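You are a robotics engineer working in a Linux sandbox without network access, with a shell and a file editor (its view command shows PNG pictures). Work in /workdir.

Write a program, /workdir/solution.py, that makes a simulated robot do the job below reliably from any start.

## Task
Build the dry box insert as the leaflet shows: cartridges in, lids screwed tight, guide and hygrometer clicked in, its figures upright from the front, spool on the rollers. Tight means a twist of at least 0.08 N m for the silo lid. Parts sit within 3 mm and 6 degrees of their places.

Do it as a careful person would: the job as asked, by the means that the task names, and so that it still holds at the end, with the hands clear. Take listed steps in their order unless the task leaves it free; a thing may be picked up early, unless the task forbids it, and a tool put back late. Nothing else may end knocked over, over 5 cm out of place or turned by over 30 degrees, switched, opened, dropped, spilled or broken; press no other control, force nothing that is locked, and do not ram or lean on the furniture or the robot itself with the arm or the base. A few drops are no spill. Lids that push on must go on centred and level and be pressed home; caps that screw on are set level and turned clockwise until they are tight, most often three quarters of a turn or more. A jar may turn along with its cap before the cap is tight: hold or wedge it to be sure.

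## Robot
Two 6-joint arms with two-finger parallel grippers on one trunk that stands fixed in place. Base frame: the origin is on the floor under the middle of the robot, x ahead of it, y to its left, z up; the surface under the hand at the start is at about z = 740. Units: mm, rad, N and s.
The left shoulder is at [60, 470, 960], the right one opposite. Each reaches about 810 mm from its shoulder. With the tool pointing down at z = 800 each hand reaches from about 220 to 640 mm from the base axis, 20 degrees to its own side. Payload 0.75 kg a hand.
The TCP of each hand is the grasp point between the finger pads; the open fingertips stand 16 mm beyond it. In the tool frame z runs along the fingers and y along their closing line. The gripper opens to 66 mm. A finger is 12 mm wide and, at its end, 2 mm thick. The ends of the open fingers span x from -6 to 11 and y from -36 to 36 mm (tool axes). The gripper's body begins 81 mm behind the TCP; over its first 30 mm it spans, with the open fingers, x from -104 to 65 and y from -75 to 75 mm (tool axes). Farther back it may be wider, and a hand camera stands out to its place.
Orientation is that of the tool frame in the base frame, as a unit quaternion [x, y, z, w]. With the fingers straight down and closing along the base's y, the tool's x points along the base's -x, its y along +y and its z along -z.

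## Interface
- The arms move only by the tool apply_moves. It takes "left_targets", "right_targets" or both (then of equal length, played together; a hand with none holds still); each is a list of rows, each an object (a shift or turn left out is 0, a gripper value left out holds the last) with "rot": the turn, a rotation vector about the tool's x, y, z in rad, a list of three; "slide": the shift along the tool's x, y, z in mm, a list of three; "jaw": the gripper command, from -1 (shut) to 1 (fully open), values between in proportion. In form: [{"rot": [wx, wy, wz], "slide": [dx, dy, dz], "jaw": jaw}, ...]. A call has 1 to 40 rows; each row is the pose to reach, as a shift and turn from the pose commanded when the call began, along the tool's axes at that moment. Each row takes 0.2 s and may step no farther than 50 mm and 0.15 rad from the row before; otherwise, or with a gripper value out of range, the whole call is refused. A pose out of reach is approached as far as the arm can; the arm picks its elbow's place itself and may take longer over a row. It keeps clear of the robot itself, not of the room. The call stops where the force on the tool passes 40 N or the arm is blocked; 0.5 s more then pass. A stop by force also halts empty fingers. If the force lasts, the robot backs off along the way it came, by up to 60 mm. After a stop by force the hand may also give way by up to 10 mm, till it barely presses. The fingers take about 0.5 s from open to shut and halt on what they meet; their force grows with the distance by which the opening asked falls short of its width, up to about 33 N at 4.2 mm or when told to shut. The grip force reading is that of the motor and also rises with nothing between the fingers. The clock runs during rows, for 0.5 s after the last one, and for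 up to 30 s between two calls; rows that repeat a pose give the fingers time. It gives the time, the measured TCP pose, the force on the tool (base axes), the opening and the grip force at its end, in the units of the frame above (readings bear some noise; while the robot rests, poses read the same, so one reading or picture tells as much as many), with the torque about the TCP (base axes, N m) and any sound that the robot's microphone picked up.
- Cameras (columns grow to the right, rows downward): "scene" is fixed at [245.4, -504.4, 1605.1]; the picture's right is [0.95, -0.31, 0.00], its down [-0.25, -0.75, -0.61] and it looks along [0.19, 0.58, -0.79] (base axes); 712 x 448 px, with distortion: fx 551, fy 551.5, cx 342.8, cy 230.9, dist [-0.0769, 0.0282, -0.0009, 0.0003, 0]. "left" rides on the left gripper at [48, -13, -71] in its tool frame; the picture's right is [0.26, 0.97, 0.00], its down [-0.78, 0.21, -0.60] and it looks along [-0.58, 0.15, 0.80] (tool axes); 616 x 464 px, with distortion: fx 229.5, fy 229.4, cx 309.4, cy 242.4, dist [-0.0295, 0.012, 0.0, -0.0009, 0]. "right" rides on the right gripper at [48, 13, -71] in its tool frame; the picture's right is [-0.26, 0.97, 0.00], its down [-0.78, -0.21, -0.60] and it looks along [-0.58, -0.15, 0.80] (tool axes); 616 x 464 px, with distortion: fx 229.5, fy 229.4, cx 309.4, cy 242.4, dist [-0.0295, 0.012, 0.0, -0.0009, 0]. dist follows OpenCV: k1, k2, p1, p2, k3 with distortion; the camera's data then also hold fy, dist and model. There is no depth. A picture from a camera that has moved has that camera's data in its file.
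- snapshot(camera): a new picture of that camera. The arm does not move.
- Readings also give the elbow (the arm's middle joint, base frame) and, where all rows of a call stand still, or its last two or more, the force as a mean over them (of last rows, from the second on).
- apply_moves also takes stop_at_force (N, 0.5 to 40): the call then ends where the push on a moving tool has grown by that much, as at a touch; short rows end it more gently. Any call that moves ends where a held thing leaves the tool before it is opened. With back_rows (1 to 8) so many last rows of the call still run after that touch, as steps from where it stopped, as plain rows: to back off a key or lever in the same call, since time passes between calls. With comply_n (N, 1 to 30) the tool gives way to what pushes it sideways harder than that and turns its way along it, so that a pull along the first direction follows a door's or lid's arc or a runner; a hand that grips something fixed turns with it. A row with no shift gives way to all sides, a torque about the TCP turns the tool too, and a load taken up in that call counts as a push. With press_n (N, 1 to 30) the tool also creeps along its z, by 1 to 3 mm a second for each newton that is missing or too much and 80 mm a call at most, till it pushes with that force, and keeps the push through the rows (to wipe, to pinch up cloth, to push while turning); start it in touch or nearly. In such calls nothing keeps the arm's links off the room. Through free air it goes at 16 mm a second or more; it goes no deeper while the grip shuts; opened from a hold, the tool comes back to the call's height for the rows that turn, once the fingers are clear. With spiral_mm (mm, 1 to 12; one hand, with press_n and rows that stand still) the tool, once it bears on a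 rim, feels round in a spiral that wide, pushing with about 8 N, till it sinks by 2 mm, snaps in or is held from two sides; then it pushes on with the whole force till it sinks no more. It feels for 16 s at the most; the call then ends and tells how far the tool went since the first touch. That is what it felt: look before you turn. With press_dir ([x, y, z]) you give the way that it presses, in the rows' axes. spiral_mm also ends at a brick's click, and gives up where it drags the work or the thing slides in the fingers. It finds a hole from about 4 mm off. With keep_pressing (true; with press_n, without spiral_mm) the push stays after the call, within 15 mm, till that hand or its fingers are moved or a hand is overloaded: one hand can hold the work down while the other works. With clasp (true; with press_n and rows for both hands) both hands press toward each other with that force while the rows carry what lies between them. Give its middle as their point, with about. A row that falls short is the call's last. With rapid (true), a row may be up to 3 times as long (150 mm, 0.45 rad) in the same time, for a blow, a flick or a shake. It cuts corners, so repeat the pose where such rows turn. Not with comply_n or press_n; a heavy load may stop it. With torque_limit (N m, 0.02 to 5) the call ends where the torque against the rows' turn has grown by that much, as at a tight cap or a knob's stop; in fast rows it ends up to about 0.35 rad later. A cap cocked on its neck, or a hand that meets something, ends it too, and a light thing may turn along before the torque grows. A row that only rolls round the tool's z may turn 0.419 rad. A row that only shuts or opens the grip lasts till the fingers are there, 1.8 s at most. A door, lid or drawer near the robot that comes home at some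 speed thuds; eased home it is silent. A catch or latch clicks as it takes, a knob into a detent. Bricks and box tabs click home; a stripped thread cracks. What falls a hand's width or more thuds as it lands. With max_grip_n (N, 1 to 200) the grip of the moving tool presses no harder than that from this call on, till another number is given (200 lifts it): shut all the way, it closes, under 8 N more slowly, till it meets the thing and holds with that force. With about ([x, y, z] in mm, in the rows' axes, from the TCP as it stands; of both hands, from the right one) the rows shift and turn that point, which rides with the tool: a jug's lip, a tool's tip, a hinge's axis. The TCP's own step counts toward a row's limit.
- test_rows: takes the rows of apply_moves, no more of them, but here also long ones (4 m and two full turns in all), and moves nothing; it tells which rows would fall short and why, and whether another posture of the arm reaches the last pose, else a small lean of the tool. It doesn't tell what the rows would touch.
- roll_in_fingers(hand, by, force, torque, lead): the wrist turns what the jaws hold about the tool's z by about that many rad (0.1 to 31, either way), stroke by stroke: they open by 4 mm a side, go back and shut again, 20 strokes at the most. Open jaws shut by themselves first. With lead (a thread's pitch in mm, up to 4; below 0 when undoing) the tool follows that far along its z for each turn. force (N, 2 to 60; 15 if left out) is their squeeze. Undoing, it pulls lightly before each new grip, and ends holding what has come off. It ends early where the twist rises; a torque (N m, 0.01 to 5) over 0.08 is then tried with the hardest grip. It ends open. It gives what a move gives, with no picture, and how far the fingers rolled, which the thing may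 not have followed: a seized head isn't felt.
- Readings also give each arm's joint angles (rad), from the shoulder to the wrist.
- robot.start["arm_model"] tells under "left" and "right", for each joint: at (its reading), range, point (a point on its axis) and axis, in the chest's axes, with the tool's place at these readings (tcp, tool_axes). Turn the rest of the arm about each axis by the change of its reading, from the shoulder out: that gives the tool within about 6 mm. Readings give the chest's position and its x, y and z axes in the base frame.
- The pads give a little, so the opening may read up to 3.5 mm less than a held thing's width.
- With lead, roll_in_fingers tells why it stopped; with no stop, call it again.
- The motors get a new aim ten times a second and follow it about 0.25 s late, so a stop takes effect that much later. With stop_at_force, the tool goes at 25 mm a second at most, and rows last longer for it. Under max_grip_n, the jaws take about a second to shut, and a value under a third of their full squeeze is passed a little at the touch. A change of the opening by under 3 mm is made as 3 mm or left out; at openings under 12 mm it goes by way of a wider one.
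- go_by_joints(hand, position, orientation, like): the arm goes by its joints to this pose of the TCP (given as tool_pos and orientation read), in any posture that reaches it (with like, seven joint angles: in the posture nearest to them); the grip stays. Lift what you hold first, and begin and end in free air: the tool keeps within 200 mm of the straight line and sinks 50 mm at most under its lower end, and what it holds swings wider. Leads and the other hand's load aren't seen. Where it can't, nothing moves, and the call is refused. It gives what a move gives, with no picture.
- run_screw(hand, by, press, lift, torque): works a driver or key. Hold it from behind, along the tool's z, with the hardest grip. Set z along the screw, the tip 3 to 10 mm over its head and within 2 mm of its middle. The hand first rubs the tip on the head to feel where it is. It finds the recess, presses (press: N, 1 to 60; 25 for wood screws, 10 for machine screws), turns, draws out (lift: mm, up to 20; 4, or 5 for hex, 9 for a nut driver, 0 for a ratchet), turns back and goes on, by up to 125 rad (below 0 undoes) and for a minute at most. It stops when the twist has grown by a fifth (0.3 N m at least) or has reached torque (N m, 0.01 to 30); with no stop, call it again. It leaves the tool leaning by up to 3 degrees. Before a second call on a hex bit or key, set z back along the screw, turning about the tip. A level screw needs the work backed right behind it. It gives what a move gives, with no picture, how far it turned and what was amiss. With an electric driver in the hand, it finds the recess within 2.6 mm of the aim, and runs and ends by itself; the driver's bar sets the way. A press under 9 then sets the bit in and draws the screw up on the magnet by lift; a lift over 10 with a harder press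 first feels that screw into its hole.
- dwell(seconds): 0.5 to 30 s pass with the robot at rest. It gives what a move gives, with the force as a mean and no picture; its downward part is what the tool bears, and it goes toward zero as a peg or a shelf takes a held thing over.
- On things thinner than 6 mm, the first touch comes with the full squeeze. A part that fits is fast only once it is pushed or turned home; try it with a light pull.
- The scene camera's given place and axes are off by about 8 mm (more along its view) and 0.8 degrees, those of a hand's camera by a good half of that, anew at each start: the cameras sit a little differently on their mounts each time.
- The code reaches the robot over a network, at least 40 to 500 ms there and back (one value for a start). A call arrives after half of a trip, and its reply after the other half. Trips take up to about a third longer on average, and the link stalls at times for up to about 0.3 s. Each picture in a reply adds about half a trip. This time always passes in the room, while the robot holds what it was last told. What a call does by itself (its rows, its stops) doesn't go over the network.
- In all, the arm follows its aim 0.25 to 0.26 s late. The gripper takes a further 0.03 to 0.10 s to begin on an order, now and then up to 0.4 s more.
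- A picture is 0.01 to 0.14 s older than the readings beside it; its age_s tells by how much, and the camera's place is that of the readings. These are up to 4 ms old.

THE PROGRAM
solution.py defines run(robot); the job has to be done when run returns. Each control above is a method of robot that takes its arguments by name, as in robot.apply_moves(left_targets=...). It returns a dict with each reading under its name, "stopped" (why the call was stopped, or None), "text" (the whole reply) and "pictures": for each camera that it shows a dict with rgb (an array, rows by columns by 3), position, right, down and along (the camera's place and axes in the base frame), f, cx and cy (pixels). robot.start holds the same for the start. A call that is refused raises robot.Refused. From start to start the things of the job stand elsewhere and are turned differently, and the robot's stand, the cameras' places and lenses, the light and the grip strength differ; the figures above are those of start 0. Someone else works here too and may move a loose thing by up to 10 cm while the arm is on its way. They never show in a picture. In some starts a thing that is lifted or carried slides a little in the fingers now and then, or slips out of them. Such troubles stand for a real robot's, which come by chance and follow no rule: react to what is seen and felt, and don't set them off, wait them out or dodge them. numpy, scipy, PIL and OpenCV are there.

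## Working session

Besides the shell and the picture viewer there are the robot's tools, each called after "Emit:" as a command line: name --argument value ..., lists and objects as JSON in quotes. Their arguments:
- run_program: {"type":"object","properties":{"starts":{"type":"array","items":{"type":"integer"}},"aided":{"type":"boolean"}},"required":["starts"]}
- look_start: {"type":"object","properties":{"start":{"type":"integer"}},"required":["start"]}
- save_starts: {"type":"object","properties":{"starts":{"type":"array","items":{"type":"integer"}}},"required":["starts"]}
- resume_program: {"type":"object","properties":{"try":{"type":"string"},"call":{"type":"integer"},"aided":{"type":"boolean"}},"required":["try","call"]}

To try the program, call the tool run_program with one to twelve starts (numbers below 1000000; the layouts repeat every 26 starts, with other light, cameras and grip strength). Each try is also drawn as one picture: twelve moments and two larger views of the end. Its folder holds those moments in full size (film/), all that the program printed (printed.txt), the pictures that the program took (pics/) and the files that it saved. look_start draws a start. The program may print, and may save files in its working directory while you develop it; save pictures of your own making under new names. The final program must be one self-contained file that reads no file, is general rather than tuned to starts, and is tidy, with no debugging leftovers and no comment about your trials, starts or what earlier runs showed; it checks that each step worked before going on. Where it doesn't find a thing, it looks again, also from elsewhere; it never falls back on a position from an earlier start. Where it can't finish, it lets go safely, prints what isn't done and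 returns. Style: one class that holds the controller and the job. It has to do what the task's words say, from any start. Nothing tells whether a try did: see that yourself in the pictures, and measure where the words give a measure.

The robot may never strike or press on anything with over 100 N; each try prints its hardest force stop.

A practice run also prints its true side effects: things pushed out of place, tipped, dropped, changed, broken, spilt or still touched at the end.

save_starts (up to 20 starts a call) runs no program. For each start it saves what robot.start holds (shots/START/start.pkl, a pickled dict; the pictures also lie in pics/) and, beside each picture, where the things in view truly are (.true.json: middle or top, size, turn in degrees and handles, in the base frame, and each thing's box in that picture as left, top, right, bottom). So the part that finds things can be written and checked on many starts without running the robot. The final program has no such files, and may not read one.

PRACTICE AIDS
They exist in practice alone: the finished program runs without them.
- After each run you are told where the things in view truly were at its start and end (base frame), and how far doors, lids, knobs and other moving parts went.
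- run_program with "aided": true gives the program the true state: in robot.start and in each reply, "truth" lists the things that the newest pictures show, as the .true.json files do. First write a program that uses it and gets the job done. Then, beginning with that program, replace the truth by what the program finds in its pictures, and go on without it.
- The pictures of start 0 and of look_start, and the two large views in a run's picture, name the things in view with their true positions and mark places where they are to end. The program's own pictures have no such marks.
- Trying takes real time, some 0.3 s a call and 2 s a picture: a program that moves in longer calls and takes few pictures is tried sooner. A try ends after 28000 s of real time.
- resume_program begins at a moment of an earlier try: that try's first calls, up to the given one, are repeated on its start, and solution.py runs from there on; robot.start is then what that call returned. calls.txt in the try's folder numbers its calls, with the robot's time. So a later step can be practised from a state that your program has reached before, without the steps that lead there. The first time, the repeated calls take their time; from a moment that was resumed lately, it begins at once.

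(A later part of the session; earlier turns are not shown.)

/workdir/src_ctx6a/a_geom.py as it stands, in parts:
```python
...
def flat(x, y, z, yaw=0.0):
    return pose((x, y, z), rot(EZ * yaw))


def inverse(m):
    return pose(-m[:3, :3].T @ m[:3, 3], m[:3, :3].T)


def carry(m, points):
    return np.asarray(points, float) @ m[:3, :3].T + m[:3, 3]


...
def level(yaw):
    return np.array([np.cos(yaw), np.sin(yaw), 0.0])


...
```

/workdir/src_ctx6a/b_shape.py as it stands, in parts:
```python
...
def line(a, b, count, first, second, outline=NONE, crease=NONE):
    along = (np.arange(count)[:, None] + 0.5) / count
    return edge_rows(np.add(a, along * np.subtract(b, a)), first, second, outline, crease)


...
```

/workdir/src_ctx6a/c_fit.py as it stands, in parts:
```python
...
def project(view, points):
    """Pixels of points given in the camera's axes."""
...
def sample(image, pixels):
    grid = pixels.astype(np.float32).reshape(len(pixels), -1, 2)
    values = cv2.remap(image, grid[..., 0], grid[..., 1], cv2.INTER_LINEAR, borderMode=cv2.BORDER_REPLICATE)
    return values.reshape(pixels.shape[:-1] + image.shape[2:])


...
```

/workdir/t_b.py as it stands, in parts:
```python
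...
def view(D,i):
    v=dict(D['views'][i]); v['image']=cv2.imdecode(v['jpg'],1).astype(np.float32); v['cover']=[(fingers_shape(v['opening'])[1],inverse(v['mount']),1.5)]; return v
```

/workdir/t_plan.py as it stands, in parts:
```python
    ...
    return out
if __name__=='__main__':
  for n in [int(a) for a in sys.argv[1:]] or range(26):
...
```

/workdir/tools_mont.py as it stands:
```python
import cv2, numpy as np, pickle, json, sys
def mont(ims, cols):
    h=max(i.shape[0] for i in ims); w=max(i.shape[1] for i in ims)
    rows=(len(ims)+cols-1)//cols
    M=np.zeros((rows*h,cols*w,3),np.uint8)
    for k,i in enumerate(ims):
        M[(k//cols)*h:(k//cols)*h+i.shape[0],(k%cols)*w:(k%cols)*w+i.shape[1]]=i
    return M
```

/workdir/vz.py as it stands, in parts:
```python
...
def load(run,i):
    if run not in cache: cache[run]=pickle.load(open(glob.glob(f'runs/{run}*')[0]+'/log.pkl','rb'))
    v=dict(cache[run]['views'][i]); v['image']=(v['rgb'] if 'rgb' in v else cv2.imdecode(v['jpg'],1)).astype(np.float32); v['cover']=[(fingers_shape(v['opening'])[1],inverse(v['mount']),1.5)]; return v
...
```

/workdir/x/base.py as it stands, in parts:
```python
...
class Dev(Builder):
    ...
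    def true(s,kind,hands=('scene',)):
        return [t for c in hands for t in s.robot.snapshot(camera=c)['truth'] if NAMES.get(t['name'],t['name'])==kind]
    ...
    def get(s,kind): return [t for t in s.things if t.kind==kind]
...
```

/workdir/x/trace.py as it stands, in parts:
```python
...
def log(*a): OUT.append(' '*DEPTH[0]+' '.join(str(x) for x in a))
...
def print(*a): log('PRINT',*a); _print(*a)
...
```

```bash
cd /workdir; grep -n -i "roll\|guide\|PRINT" runs/026_start76/trace.txt | cut -c1-230 | head -70; cat runs/026_start76/printed.txt | tail -20
```

```text
13: survey v8 -> None 0.82/177 spool@[582. 327. 815.] guide@[465. 444. 744.] roller@[486. 320. 756.]
14: survey v9 -> None 0.91/318 spool@[580. 328. 815.] guide@[465. 444. 744.] roller@[485. 322. 757.]
15: survey v10 -> None 0.82/181 spool@[582. 327. 815.] guide@[466. 444. 744.] roller@[487. 320. 756.]
16: survey v11 -> None 0.92/319 spool@[580. 328. 815.] guide@[466. 444. 744.] roller@[486. 323. 757.]
17: survey v12 -> None 0.86/201 spool@[581. 328. 815.] guide@[466. 444. 744.] roller@[486. 323. 757.]
18: survey v13 -> None 0.83/145 spool@[581. 328. 815.] guide@[465. 444. 744.] roller@[483. 323. 758.] roller@[467. 393. 762.]
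26: survey v20 -> None 0.93/119 spool@[581. 328. 815.] guide@[465. 444. 744.] roller@[483. 323. 758.] roller@[467. 393. 762.] lid@[ 537. -228.  740.] lid@[ 567. -140.  740.] cartridge@[ 473. -152.  740.] cartridge@[ 407. -197.  74
27: survey v21 -> None 1.00/142 spool@[581. 328. 815.] guide@[465. 444. 744.] roller@[483. 323. 758.] roller@[467. 393. 762.] lid@[ 536. -227.  740.] lid@[ 566. -139.  740.] cartridge@[ 472. -152.  740.] cartridge@[ 407. -197.  74
34:BUILD roller [40.  0. 22.]  #62 t123
35: PICK left roller@[483. 323. 758.] [483. 320. 766.]  #62 t123
36:  see v25 roller@[483. 323. 758.] -> True 0.74/138 
37:  see v26 roller@[484. 323. 757.] -> True 0.75/134 
39:  see v27 roller@[484. 323. 757.] 2.00 0.03 -> False 0.07/13  TRUTH [492.0, 322.0, 760.0] tilt 19
48: SITS left roller@[404. -31. 762.] [40.  0. 22.] 0  #79 t151
50:  see v30 roller@[404. -31. 762.] 3 0.10 (3 0.04) -> True 0.73/110 [40. -0. 22.]
52:BUILD roller [-40.   0.  22.]  #80 t151
53: PICK left roller@[467. 393. 762.] [464. 390. 770.]  #80 t151
54:  see v31 roller@[467. 393. 762.] -> True 0.80/123 
55:  see v32 roller@[468. 391. 760.] -> True 0.78/116 
56:  see v33 roller@[468. 391. 760.] 2.00 0.03 -> True 0.66/117 
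65: SITS left roller@[337.  14. 762.] [-40.   0.  22.] 0  #97 t176
67:  see v36 roller@[337.  14. 762.] 3 0.10 (3 0.04) -> True 0.96/134 [-40.   0.  22.]
130:  tighten  -> True  roll 1.57 F[ 6. 16.  0.]
176:  tighten  -> True  roll 1.59 F[ 7.  7. -1.]
209:BUILD guide [-146.    0.    5.]  #269 t517
210: PICK left guide@[465. 444. 744.] [465. 440. 809.]  #269 t517
211:  see v76 guide@[465. 444. 744.] -> False 0.30/11  TRUTH [453.0, 439.0, 788.0] tilt 18
212:  LOSE left guide@[465. 444. 744.]  #274 t532
264:PRINT Setback: no guide is to be had.
266:BUILD guide [-146.    0.    5.]  #379 t729
292:PRINT Setback: no guide is to be had.
294:BUILD guide [-146.    0.    5.]  #433 t831
320:PRINT Setback: no guide is to be had.
322:BUILD guide [-146.    0.    5.]  #487 t932
348:PRINT Setback: no guide is to be had.
350:BUILD guide [-146.    0.    5.]  #541 t1034
376:PRINT Setback: no guide is to be had.
378:BUILD guide [-146.    0.    5.]  #595 t1134
404:PRINT Setback: no guide is to be had.
406:PRINT Not done: guide, spool.
407:END roller  TRUE[39.4  0.1 22. ] y-90 t7
411:END guide 
Setback: no guide is to be had.
Setback: no guide is to be had.
Setback: no guide is to be had.
Setback: no guide is to be had.
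Setback: no guide is to be had.
Setback: no guide is to be had.
Not done: guide, spool.
```

```bash
cd /workdir; cat vv.py vc.py t_b.py; ls runs/026_start76 runs/026_start76/film
```

```text
# usage: vv.py run cols scale idx...   (overlay with +idx)
from dev import *
from types import SimpleNamespace
D=pickle.load(open(glob.glob(f'runs/{sys.argv[1]}*')[0]+'/log.pkl','rb')); V=D['views']; F={k:m() for k,m in SHAPES.items()}; ims=[]; sc=float(sys.argv[3])
print(len(V),''.join(v['hand'][0] for v in V))
for a in sys.argv[4:]:
    over=a.startswith('+'); i=int(a.lstrip('+')); v=dict(V[i]); v['image']=(v['rgb'] if 'rgb' in v else cv2.imdecode(v['jpg'],1)).astype(np.float32); items=[]
    v['cover']=[(fingers_shape(v['opening'])[1],inverse(v['mount']),1.5)] if v['hand']!='scene' else []
    if over:
        items=[(F[k],inverse(v['cam'])@P) for k,P,st in v['things'] if st!='held']
        if v['held']: items.append((F[v['held'][0]],inverse(v['mount'])@v['held'][1]))
    im=draw(v,items,2,flip=v['hand']!='scene'); im=cv2.resize(im,(int(616*sc),int(464*sc)),interpolation=cv2.INTER_AREA); cv2.putText(im,str(i),(5,20),0,.6,(0,255,255),2); ims.append(im)
cv2.imwrite('v/a.png',mont(ims,int(sys.argv[2])))
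# usage: vc.py kind radius scale cols run:idx[r] ...  crop round the thing's origin, overlay of believed poses (no refit)
from dev import *
F={k:m() for k,m in SHAPES.items()}; kind=sys.argv[1]; rad=int(sys.argv[2]); sc=int(sys.argv[3]); ims=[]; cache={}
for a in sys.argv[5:]:
    run,i=a.split(':'); raw=i.endswith('r')
    if run not in cache: cache[run]=pickle.load(open(glob.glob(f'runs/{run}*')[0]+'/log.pkl','rb'))
    v=dict(cache[run]['views'][int(i.rstrip('r'))]); v['image']=cv2.imdecode(v['jpg'],1).astype(np.float32); v['cover']=[(fingers_shape(v['opening'])[1],inverse(v['mount']),1.5)]
    items=[(k,inverse(v['cam'])@P) for k,P,st in v['things'] if st!='held']
    if v['held']: items.insert(0,(v['held'][0],inverse(v['mount'])@v['held'][1]))
    C=items[0][1] if items[0][0]==kind else min((C for k,C in items if k==kind),key=lambda C:np.linalg.norm((v['mount']@C)[:2,3]))
    px=project(v,C[:3,3]); im=draw(v,[] if raw else [(F[k],P) for k,P in items],sc,(*px,rad)); cv2.putText(im,a,(5,20),0,.6,(0,255,255),2); ims.append(im)
cv2.imwrite('v/a.png',mont(ims,int(sys.argv[4])))
from dev import *
src=''.join(open(f).read() for f in sorted(glob.glob('src/*.py'))); exec(src)
def builder(run,i):
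    """Builder as it was at view i of a logged run"""
    path=glob.glob(f'runs/{run}')[0]; n=int(path.split('start')[-1]); D=pickle.load(open(path+'/log.pkl','rb'))
    b=Builder(SimpleNamespace(start=pickle.load(open(f'shots/{n%26}/start.pkl','rb')))); b.arms=D['arms']; b.state=D['state'].copy(); v=D['views'][i]
    b.state[30:]=*v['chassis'][:2,3],heading(v['chassis'][:3,0]); b.arms[v['hand']].joints=v['joints']
    b.things=[SimpleNamespace(kind=k,place=P,state=st,seat=inverse(v['chassis'])@P) for k,P,st in v['things']]; b.body=b.things[0]
    b.steps=b.steps[len(b.having('seated'))-1:]
    return b,D
def view(D,i):
    v=dict(D['views'][i]); v['image']=cv2.imdecode(v['jpg'],1).astype(np.float32); v['cover']=[(fingers_shape(v['opening'])[1],inverse(v['mount']),1.5)]; return v
runs/026_start76:
calls.txt
film
film.png
log.pkl
pics
printed.txt
solution.py
trace.txt

runs/026_start76/film:
00_0s.png
01_49s.png
02_94s.png
03_146s.png
04_221s.png
05_316s.png
06_395s.png
07_562s.png
08_775s.png
09_963s.png
10_1130s.png
11_1238s.png
```

```bash
cd /workdir; sed -n 34,68p runs/026_start76/trace.txt | cut -c1-200; python3 - <<'E'
import pickle,numpy as np
D=pickle.load(open('runs/026_start76/log.pkl','rb'))
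for i in (13,25,26,27,28,31,32,33,34,35,76):
    print(i,[(t['name'][:14],t['centre'],t['yaw'],t['tilt']) for t in D['views'][i]['truth'] if any(k in t['name'] for k in('roller','guide'))])
E
python3 vv.py 026_start76 3 0.85 13 +25 26 27 31 76
```

```text
BUILD roller [40.  0. 22.]  #62 t123
 PICK left roller@[483. 323. 758.] [483. 320. 766.]  #62 t123
  see v25 roller@[483. 323. 758.] -> True 0.74/138 
  see v26 roller@[484. 323. 757.] -> True 0.75/134 
  FAR left [ 6.5 -1.5 10.1] at [483. 320. 764.]
  see v27 roller@[484. 323. 757.] 2.00 0.03 -> False 0.07/13  TRUTH [492.0, 322.0, 760.0] tilt 19
 pick  -> True  open 20.7 pitch 10
 HOVER left [40.  0. 22.]  #71 t138
  see_load v28 -> True 0.71/96 [ 4.3  0.3 18. ] tilt 86.5
  see_chassis v28 -> True 0.59/119 [ 0.3 -0.1 -0. ]
  see_load v29 -> True 0.73/98 [ 4.3  0.4 17.9] tilt 86.4
  see_chassis v29 -> True 0.57/98 [-0.  -0.1  0. ]
 lower left [40.  0. 22.] 9 -> True  [ 0.  -0.9 10.4] F[-3.  6.  2.]
 lower left [40.  0. 22.] 0 -> True  [ 0.2 -0.6 -0.2] F[ 0. -2.  8.]
 SITS left roller@[404. -31. 762.] [40.  0. 22.] 0  #79 t151
  see_chassis v30 -> True 0.61/152 [ 0.1 -0.   0.1]
  see v30 roller@[404. -31. 762.] 3 0.10 (3 0.04) -> True 0.73/110 [40. -0. 22.]
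 sits  -> True   TRUE[39.8 -1.1 22. ] y-90 t4
BUILD roller [-40.   0.  22.]  #80 t151
 PICK left roller@[467. 393. 762.] [464. 390. 770.]  #80 t151
  see v31 roller@[467. 393. 762.] -> True 0.80/123 
  see v32 roller@[468. 391. 760.] -> True 0.78/116 
  see v33 roller@[468. 391. 760.] 2.00 0.03 -> True 0.66/117 
 pick  -> True  open 20.7 pitch 20
 HOVER left [-40.   0.  22.]  #89 t163
  see_load v34 -> True 0.64/80 [1.7 0.4 8.9] tilt -86.9
  see_chassis v34 -> True 0.62/232 [-0.3 -0.4  0. ]
  see_load v35 -> True 0.74/89 [1.7 0.4 8.9] tilt -86.7
  see_chassis v35 -> True 0.55/187 [ 0. -0. -0.]
 lower left [-40.   0.  22.] 9 -> True  [-0.   0.6  8.4] F[-1.  1.  2.]
 lower left [-40.   0.  22.] 0 -> True  [ 0.3  0.3 -0.4] F[-4.  5.  4.]
 SITS left roller@[337.  14. 762.] [-40.   0.  22.] 0  #97 t176
  see_chassis v36 -> True 0.73/408 [-0.1  0.2  0. ]
  see v36 roller@[337.  14. 762.] 3 0.10 (3 0.04) -> True 0.96/134 [-40.   0.  22.]
 sits  -> True   TRUE[-40.9   0.2  22. ] y90 t34 TRUE[39.8 -1.1 22. ] y-90 t4
13 [('spool roller', [466.0, 392.0, 760.0], 3.0, 4), ('spool roller', [482.0, 321.0, 757.0], -78.0, 23), ('filament guide', [463.0, 444.0, 785.0], -87.0, 0)]
25 [('spool roller', [466.0, 392.0, 760.0], 3.0, 4), ('spool roller', [482.0, 321.0, 757.0], -78.0, 23), ('filament guide', [463.0, 444.0, 785.0], -87.0, 0)]
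26 [('spool roller', [466.0, 392.0, 760.0], 3.0, 4), ('spool roller', [482.0, 321.0, 757.0], -78.0, 23), ('filament guide', [463.0, 444.0, 785.0], -87.0, 0)]
27 [('spool roller', [473.0, 391.0, 768.0], 3.0, 14), ('spool roller', [492.0, 322.0, 760.0], -80.0, 19), ('filament guide', [481.0, 444.0, 792.0], -87.0, 24)]
28 [('spool roller', [468.0, 389.0, 760.0], 4.0, 7), ('spool roller', [398.0, -33.0, 810.0], -124.0, 2), ('filament guide', [452.0, 441.0, 788.0], -86.0, 19)]
31 [('spool roller', [468.0, 389.0, 760.0], 4.0, 7), ('spool roller', [400.0, -32.0, 762.0], -123.0, 4), ('filament guide', [452.0, 441.0, 788.0], -86.0, 19)]
32 [('spool roller', [468.0, 389.0, 760.0], 4.0, 7), ('spool roller', [400.0, -32.0, 762.0], -123.0, 4), ('filament guide', [452.0, 441.0, 788.0], -86.0, 19)]
33 [('spool roller', [468.0, 389.0, 760.0], 4.0, 7), ('spool roller', [400.0, -32.0, 762.0], -123.0, 4), ('filament guide', [453.0, 441.0, 788.0], -86.0, 19)]
34 [('spool roller', [336.0, 14.0, 812.0], 56.0, 30), ('spool roller', [400.0, -32.0, 762.0], -123.0, 4), ('filament guide', [453.0, 439.0, 788.0], -86.0, 18)]
35 [('spool roller', [334.0, 13.0, 786.0], 56.0, 30), ('spool roller', [400.0, -32.0, 762.0], -123.0, 4), ('filament guide', [453.0, 439.0, 788.0], -86.0, 18)]
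76 [('spool roller', [327.0, 9.0, 762.0], 55.0, 38), ('spool roller', [393.0, -37.0, 762.0], -125.0, 7), ('filament guide', [453.0, 439.0, 788.0], -86.0, 18)]
246 llllllllllllllrrrrrrrrlllllllllllllllrrrrrrrrrrrrrrrrrrrrrrrrrrrrrrrrrrrrrrrllllllllllllllrrrrrrrrrrrrllllllllllllrrrrrrrrrrrrllllllllllllrrrrrrrrrrrrllllllllllllrrrrrrrrrrrrllllllllllllrrrrrrrrrrrrllllllllllllrrrrrrrrrrrrllllllllllllrrrrrrrrrrrr
```

View /workdir/v/a.png

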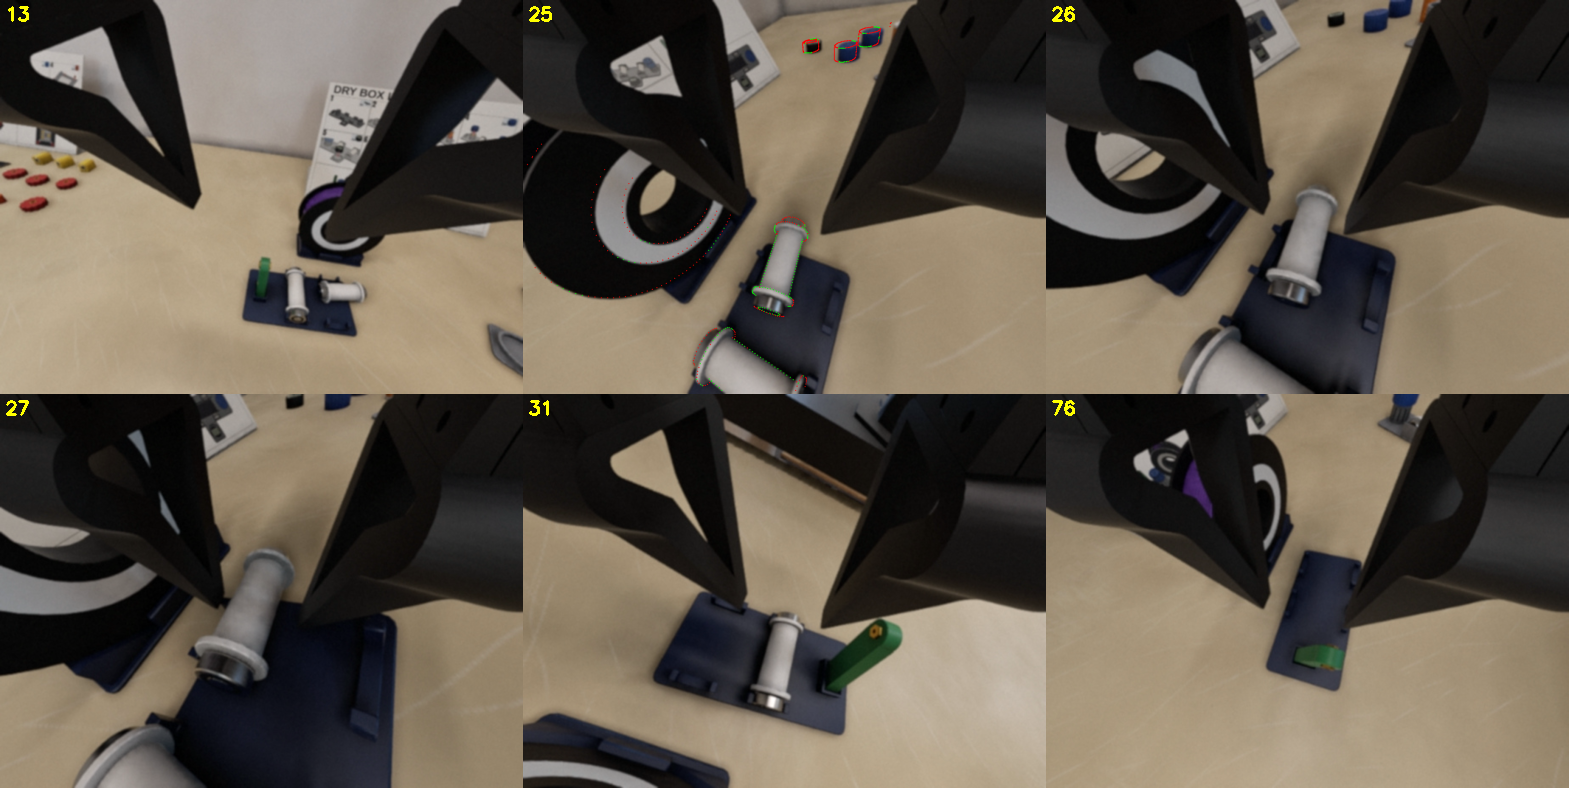

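```bash
cd /workdir; cat dev.py; python3 - <<'E'
import json,glob
for n in range(26):
    f=glob.glob(f'shots/{n}/pics/*scene.true.json') or glob.glob(f'shots/{n}/*scene.true.json')
    T=json.load(open(f[0]))
    T=T if isinstance(T,list) else T.get('things',T)
    print(n,[(t['name'].split()[-1],[int(c) for c in t['centre']],int(t['yaw']),t['tilt']) for t in T if any(k in t['name'] for k in('roller','guide'))])
E
```

```text
import pickle, json, sys, os, time, glob
import numpy as np, cv2
from tools_mont import mont
np.set_printoptions(precision=2,suppress=True,linewidth=200)
for _f in ('a_geom','b_shape','c_fit','d_parts','e_arm','f_plan','g_kinds','h_paint'): exec(open(f'/workdir/src/{_f}.py').read())
def draw(view,items,s=2,crop=None,flip=True):
    im=cv2.resize(np.clip(view['image'][...,::-1],0,255).astype(np.uint8),None,fx=s,fy=s,interpolation=cv2.INTER_CUBIC)
    for it in items:
        form,place=it[:2]; cover=it[2] if len(it)>2 else ()
        _,P,A,H,W=shown_edges(view,form,place,cover)
        if len(P)==0: continue
        px,n=edge_normals(view,place,P,A,H); off,hh=seek_edges(view,px,n,W,2)
        for p,o,h in zip(px,off,hh):
            cv2.circle(im,(int((p[0]+.5)*s),int((p[1]+.5)*s)),1,(0,255,0) if abs(o)<1 and h>2 else (0,0,255),-1)
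    if crop is not None:
        x,y,r=[int(v) for v in crop]; im=cv2.copyMakeBorder(im,r*s,r*s,r*s,r*s,0)[max(0,y*s):max(0,y*s)+2*r*s,max(0,x*s):max(0,x*s)+2*r*s]
    return cv2.rotate(im,cv2.ROTATE_180) if flip else im
def refine_dims(make,D,obs,keys,iters=4,reaches=(4,3,2,2),prior=3.0,verbose=True):
    """obs: list of dict(view,place,doubt,cover). joint refinement of dims and poses"""
    D=dict(D); D0=dict(D)
    for it in range(iters):
        cache={}
        H=np.eye(len(keys))/prior**2; g=np.array([D0[k]-D[k] for k in keys])/prior**2; sh=[]
        reach=reaches[min(it,len(reaches)-1)]
        for o in obs:
            a=o.get('arg',())
            if a not in cache: cache[a]=(make(D,*a),[make({**D,k:D[k]+0.05},*a) for k in keys])
            form,forms=cache[a]
            v=o['view']; f=fit_shape(v,form,o['place'],o['doubt'],o.get('cover',()),(reach+1,reach,2),prior=o.get('prior')); o['place']=C=f['place']; sh.append(f['share'])
            idx,P,A,Hh,W=shown_edges(v,form,C,o.get('cover',()))
            if len(idx)<8: continue
            px,n=edge_normals(v,C,P,A,Hh); off,hh=seek_edges(v,px,n,W,reach)
            w=np.clip((hh-1)/5,0,1)/(1+(off/(0.5*reach))**2)**2
            eye=inverse(C)[:3,3]
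            Jd=np.array([((project(v,carry(C,edges_from(fm,eye)[idx,:3]))-px)*n).sum(1)/0.05 for fm in forms]).T
            Jp=pixel_rates(v,C,P,n); App=Jp.T@(Jp*w[:,None])+np.diag(1/np.asarray(o['doubt'],float)**2); Adp=Jd.T@(Jp*w[:,None])
            gp=Jp.T@(w*off)+(gap(C,o['prior'])/np.asarray(o['doubt'],float)**2 if 'prior' in o else 0)
            o['back']=(np.linalg.solve(App,gp),np.linalg.solve(App,Adp.T))
            H+=Jd.T@(Jd*w[:,None])-Adp@np.linalg.solve(App,Adp.T); g+=Jd.T@(w*off)-Adp@np.linalg.solve(App,gp)
        d=np.linalg.solve(H,g)
        for k,x in zip(keys,d): D[k]+=x
        for o in obs:
            if 'back' in o: b=o.pop('back'); o['place']=o['place']@nudge(b[0]-b[1]@d)
        if verbose: print(it,'share %.2f'%np.mean(sh),'maxstep %.2f'%np.abs(d).max())
    sd=np.sqrt(np.diag(np.linalg.inv(H)))
    print(' '.join(f'{k}={D[k]:.2f}({s:.2f})' for k,s in zip(keys,sd)))
    return D

def toolT(r,h): return pose(r[h+'_tool_pos'],Rotation.from_quat(r[h+'_orientation']).as_matrix())
DEG=np.array([1,1,1,57.3,57.3,57.3])
def mount_of(pic,r,h):
    v=make_view(pic); C=inverse(v['given'])@toolT(r,h); form=fingers_shape(r[h+'_opening'])[0]
    C1,sc=slide_shape(v,form,C,36); f=fit_shape(v,form,C1,[4,4,4,.008,.008,.008],reaches=(24,20,16,12,8,6,4,3,2,2),prior=C)
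    return inverse(f['place']),f['share']
def hand_view(l,mount):
    v=make_view(l['pic']); h=l['cam']; v['cover']=[(fingers_shape(l['read'][h+'_opening'])[1],inverse(mount),1.5)]
    v['tool']=toolT(l['read'],h); v['cam']=v['tool']@mount; return v
def true_pose(t,z=None):
    return flat(*t['centre'][:2],740 if z is None else z,np.radians(t['yaw']))
0 [('roller', [487, 314, 760], -3, 4), ('roller', [487, 246, 759], 135, 0), ('guide', [490, 366, 785], -93, 0), ('rest', [487, 308, 750], -93, 0)]
1 [('roller', [516, 236, 760], 26, 4), ('roller', [540, 186, 760], 26, 4), ('guide', [494, 283, 785], -64, 0), ('rest', [519, 230, 750], -64, 0)]
2 [('roller', [456, 213, 760], -33, 4), ('roller', [426, 167, 760], -33, 4), ('guide', [484, 257, 785], -123, 0), ('rest', [452, 208, 750], -123, 0)]
3 [('roller', [500, 255, 760], 37, 4), ('roller', [533, 211, 760], 37, 4), ('guide', [468, 296, 785], -53, 0), ('rest', [503, 250, 750], -53, 0)]
4 [('roller', [376, 341, 760], 31, 4), ('roller', [405, 294, 760], 31, 4), ('guide', [349, 386, 785], -59, 0), ('rest', [379, 336, 750], -59, 0)]
5 [('roller', [439, 241, 760], -34, 4), ('roller', [409, 195, 760], -34, 4), ('guide', [468, 284, 785], -124, 0), ('rest', [436, 236, 750], -124, 0)]
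6 [('roller', [556, 322, 760], 24, 4), ('roller', [579, 272, 760], 24, 4), ('guide', [535, 370, 785], -66, 0), ('rest', [559, 317, 750], -66, 0)]
7 [('roller', [428, 308, 760], -2, 4), ('roller', [426, 253, 760], -2, 4), ('guide', [429, 360, 785], -92, 0), ('rest', [427, 302, 750], -92, 0)]
8 [('roller', [376, 238, 760], -21, 4), ('roller', [357, 186, 760], -21, 4), ('guide', [395, 287, 785], -111, 0), ('rest', [374, 232, 750], -111, 0)]
9 [('roller', [470, 306, 760], 23, 4), ('roller', [492, 256, 760], 23, 4), ('guide', [450, 354, 785], -67, 0), ('rest', [473, 301, 750], -67, 0)]
10 [('roller', [411, 173, 760], 17, 4), ('roller', [440, 123, 760], 19, 8), ('guide', [396, 223, 785], -73, 0), ('rest', [412, 168, 750], -73, 0)]
11 [('roller', [420, 265, 760], 13, 4), ('roller', [432, 211, 760], 13, 4), ('guide', [409, 316, 785], -77, 0), ('rest', [421, 259, 750], -77, 0)]
12 [('roller', [400, 168, 760], 24, 4), ('roller', [422, 117, 760], 24, 4), ('guide', [378, 215, 785], -66, 0), ('rest', [402, 162, 750], -66, 0)]
13 [('roller', [460, 346, 760], -36, 4), ('roller', [428, 301, 760], -36, 4), ('guide', [490, 389, 785], -126, 0), ('rest', [456, 341, 750], -126, 0)]
14 [('roller', [433, 326, 760], 21, 4), ('roller', [453, 275, 760], 21, 4), ('guide', [414, 375, 785], -69, 0), ('rest', [435, 321, 750], -69, 0)]
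15 [('roller', [400, 296, 760], 3, 4), ('roller', [409, 210, 757], 142, 52), ('guide', [397, 348, 785], -87, 0), ('rest', [400, 291, 750], -87, 0)]
16 [('roller', [350, 160, 760], 40, 4), ('roller', [385, 118, 760], 40, 4), ('guide', [317, 200, 785], -50, 0), ('rest', [354, 156, 750], -50, 0)]
17 [('roller', [382, 238, 760], 7, 4), ('roller', [389, 183, 760], 7, 4), ('guide', [376, 289, 785], -83, 0), ('rest', [383, 232, 750], -83, 0)]
18 [('roller', [422, 260, 760], -7, 4), ('roller', [416, 206, 760], -7, 4), ('guide', [428, 312, 785], -97, 0), ('rest', [422, 254, 750], -97, 0)]
19 [('roller', [503, 162, 760], -31, 4), ('roller', [475, 115, 760], -31, 4), ('guide', [531, 207, 785], -121, 0), ('rest', [500, 157, 750], -121, 0)]
20 [('roller', [440, 318, 760], 36, 4), ('roller', [472, 273, 760], 36, 4), ('guide', [409, 360, 785], -54, 0), ('rest', [443, 313, 750], -54, 0)]
21 [('roller', [536, 227, 760], -2, 4), ('roller', [531, 151, 757], -78, 4), ('guide', [538, 279, 785], -92, 0), ('rest', [536, 221, 750], -92, 0)]
22 [('roller', [462, 193, 760], 12, 4), ('roller', [473, 139, 760], 12, 4), ('guide', [451, 244, 785], -78, 0), ('rest', [463, 188, 750], -78, 0)]
23 [('roller', [471, 323, 760], -6, 4), ('roller', [465, 269, 760], -6, 4), ('guide', [477, 375, 785], -96, 0), ('rest', [470, 318, 750], -96, 0)]
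24 [('roller', [466, 392, 760], 3, 4), ('roller', [482, 321, 757], -78, 23), ('guide', [463, 444, 785], -87, 0)]
25 [('roller', [344, 182, 760], 15, 4), ('roller', [358, 129, 760], 15, 4), ('guide', [330, 232, 785], -75, 0), ('rest', [345, 176, 750], -75, 0)]
```

```bash
cd /workdir; python3 - <<'E'
import json,glob
for n in (0,1,7,13):
    f=glob.glob(f'shots/{n}/pics/*scene.true.json') or glob.glob(f'shots/{n}/*scene.true.json')
    T=json.load(open(f[0]))
    for t in T:
        if 'rest' in t['name'] or 'chock' in t['name'] or 'spool' in t['name'] and 'roller' not in t['name']: print(n,t)
E
cat > t_rest.py <<'E'
from t_b import *
# ortho view of the rest from logged views, in the rest's frame (from the guide's true pose)
def rest_pose(v):
    g=[t for t in v['truth'] if t['name']=='filament guide']
    if not g: return None
    y=np.radians(g[0]['yaw']); return flat(*(np.array(g[0]['centre'][:2])+58*level(y)[:2]),740,y)
if __name__=='__main__':
    ims=[]
    for a in sys.argv[2:]:
        run,i=a.split(':'); D=pickle.load(open(glob.glob(f'runs/{run}')[0]+'/log.pkl','rb')); v=view(D,int(i)); P=rest_pose(v)
        g=np.mgrid[-60:60:.25,-95:95:.25]; pts=np.dstack([g[1],-g[0],np.full(g[0].shape,float(sys.argv[1]))])
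        im=sample(v['image'],project(v,carry(inverse(v['cam'])@P,pts)))
        im=(255*(np.clip(im,0,255)/255)**0.55).astype(np.uint8)[...,::-1].copy()
        for x in range(-90,91,10): cv2.line(im,(int((x+95)*4),0),(int((x+95)*4),8 if x%50 else 20),(0,255,255),1)
        for y in range(-50,51,10): cv2.line(im,(0,int((60-y)*4)),(8 if y%50 else 20,int((60-y)*4)),(0,255,255),1)
        cv2.putText(im,a+' eye %s'%np.round((inverse(P)@v['cam'])[:3,3]),(25,40),0,.6,(0,255,255),2); ims.append(im)
    cv2.imwrite('v/a.png',mont(ims,2))
E
grep -n "PICK left guide" -A3 runs/026_start{73,74,75,77}/trace.txt | cut -c1-150
```

```text
runs/026_start73/trace.txt:207: PICK left guide@[537. 282. 744.] [537. 278. 809.]  #259 t500
runs/026_start73/trace.txt-208-  see v75 guide@[537. 282. 744.] -> True 0.61/41 
runs/026_start73/trace.txt-209-  see v76 guide@[536. 279. 744.] -> True 0.76/54 
runs/026_start73/trace.txt-210-  see v77 guide@[537. 279. 744.] 2.00 0.03 -> True 0.82/58 
--
runs/026_start74/trace.txt:220: PICK left guide@[455. 244. 744.] [456. 240. 809.]  #273 t537
runs/026_start74/trace.txt-221-  see v81 guide@[455. 244. 744.] -> True 0.67/44 
runs/026_start74/trace.txt-222-  see v82 guide@[454. 244. 744.] -> True 0.82/58 
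runs/026_start74/trace.txt-223-  see v83 guide@[454. 243. 744.] 2.00 0.03 -> True 0.76/64 
--
runs/026_start75/trace.txt:191: PICK left guide@[484. 373. 744.] [484. 368. 809.]  #244 t451
runs/026_start75/trace.txt-192-  see v68 guide@[484. 373. 744.] -> True 0.75/49 
runs/026_start75/trace.txt-193-  see v69 guide@[485. 373. 744.] -> True 0.80/57 
runs/026_start75/trace.txt-194-  see v70 guide@[485. 373. 745.] 2.00 0.03 -> True 0.82/75 
--
runs/026_start77/trace.txt:243: PICK left guide@[329. 232. 744.] [330. 228. 809.]  #319 t625
runs/026_start77/trace.txt-244-  see v91 guide@[329. 232. 744.] -> True 0.60/21 
runs/026_start77/trace.txt-245-  see v92 guide@[329. 237. 744.] -> True 0.82/58 
runs/026_start77/trace.txt-246-  see v93 guide@[329. 237. 744.] 2.00 0.03 -> True 0.77/55 Traceback (most recent call last):
  File "<stdin>", line 6, in <module>
TypeError: string indices must be integers, not 'str'
```

```bash
cd /workdir; python3 - <<'E'
import json,glob
for n in (0,7,13):
    f=glob.glob(f'shots/{n}/pics/*scene.true.json') or glob.glob(f'shots/{n}/*scene.true.json')
    T=json.load(open(f[0]))['things']
    for t in T:
        if 'rest' in t['name'] or 'chock' in t['name'] or 'spool' in t['name'] and 'roller' not in t['name']: print(n,t)
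E
python3 t_rest.py 4 026_start73:75 026_start74:81 026_start75:68 026_start77:91 026_start76:31 026_start76:25
```

```text
0 {'name': 'sample spool', 'centre': [617.0, 385.0, 815.0], 'size': [140.0, 140.0, 44.0], 'yaw': -112.0, 'tilt': 90, 'foot_top_z': [745.0, 885.0], 'box': [361, 72, 385, 137]}
0 {'name': 'roller rest', 'centre': [487.0, 308.0, 750.0], 'size': [160.0, 80.0, 21.0], 'yaw': -93.0, 'tilt': 0, 'foot_top_z': [740.0, 761.0], 'box': [303, 137, 354, 194]}
7 {'name': 'sample spool', 'centre': [641.0, 314.0, 815.0], 'size': [140.0, 140.0, 44.0], 'yaw': -98.0, 'tilt': 90, 'foot_top_z': [745.0, 885.0], 'box': [129, 225, 225, 322]}
7 {'name': 'roller rest', 'centre': [427.0, 302.0, 750.0], 'size': [160.0, 80.0, 21.0], 'yaw': -92.0, 'tilt': 0, 'foot_top_z': [740.0, 761.0], 'box': [243, 318, 353, 412]}
7 {'name': 'spool chock', 'centre': [641.0, 314.0, 752.0], 'size': [120.0, 60.0, 25.0], 'yaw': -98.0, 'tilt': 0, 'foot_top_z': [740.0, 765.0], 'box': [145, 284, 227, 338]}
13 {'name': 'sample spool', 'centre': [601.0, 322.0, 815.0], 'size': [140.0, 140.0, 44.0], 'yaw': -91.0, 'tilt': 90, 'foot_top_z': [745.0, 885.0], 'box': [170, 265, 244, 339]}
13 {'name': 'roller rest', 'centre': [456.0, 341.0, 750.0], 'size': [160.0, 80.0, 21.0], 'yaw': -126.0, 'tilt': 0, 'foot_top_z': [740.0, 761.0], 'box': [219, 336, 309, 398]}
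13 {'name': 'spool chock', 'centre': [601.0, 322.0, 752.0], 'size': [120.0, 60.0, 25.0], 'yaw': -91.0, 'tilt': 0, 'foot_top_z': [740.0, 765.0], 'box': [198, 294, 248, 343]}
```

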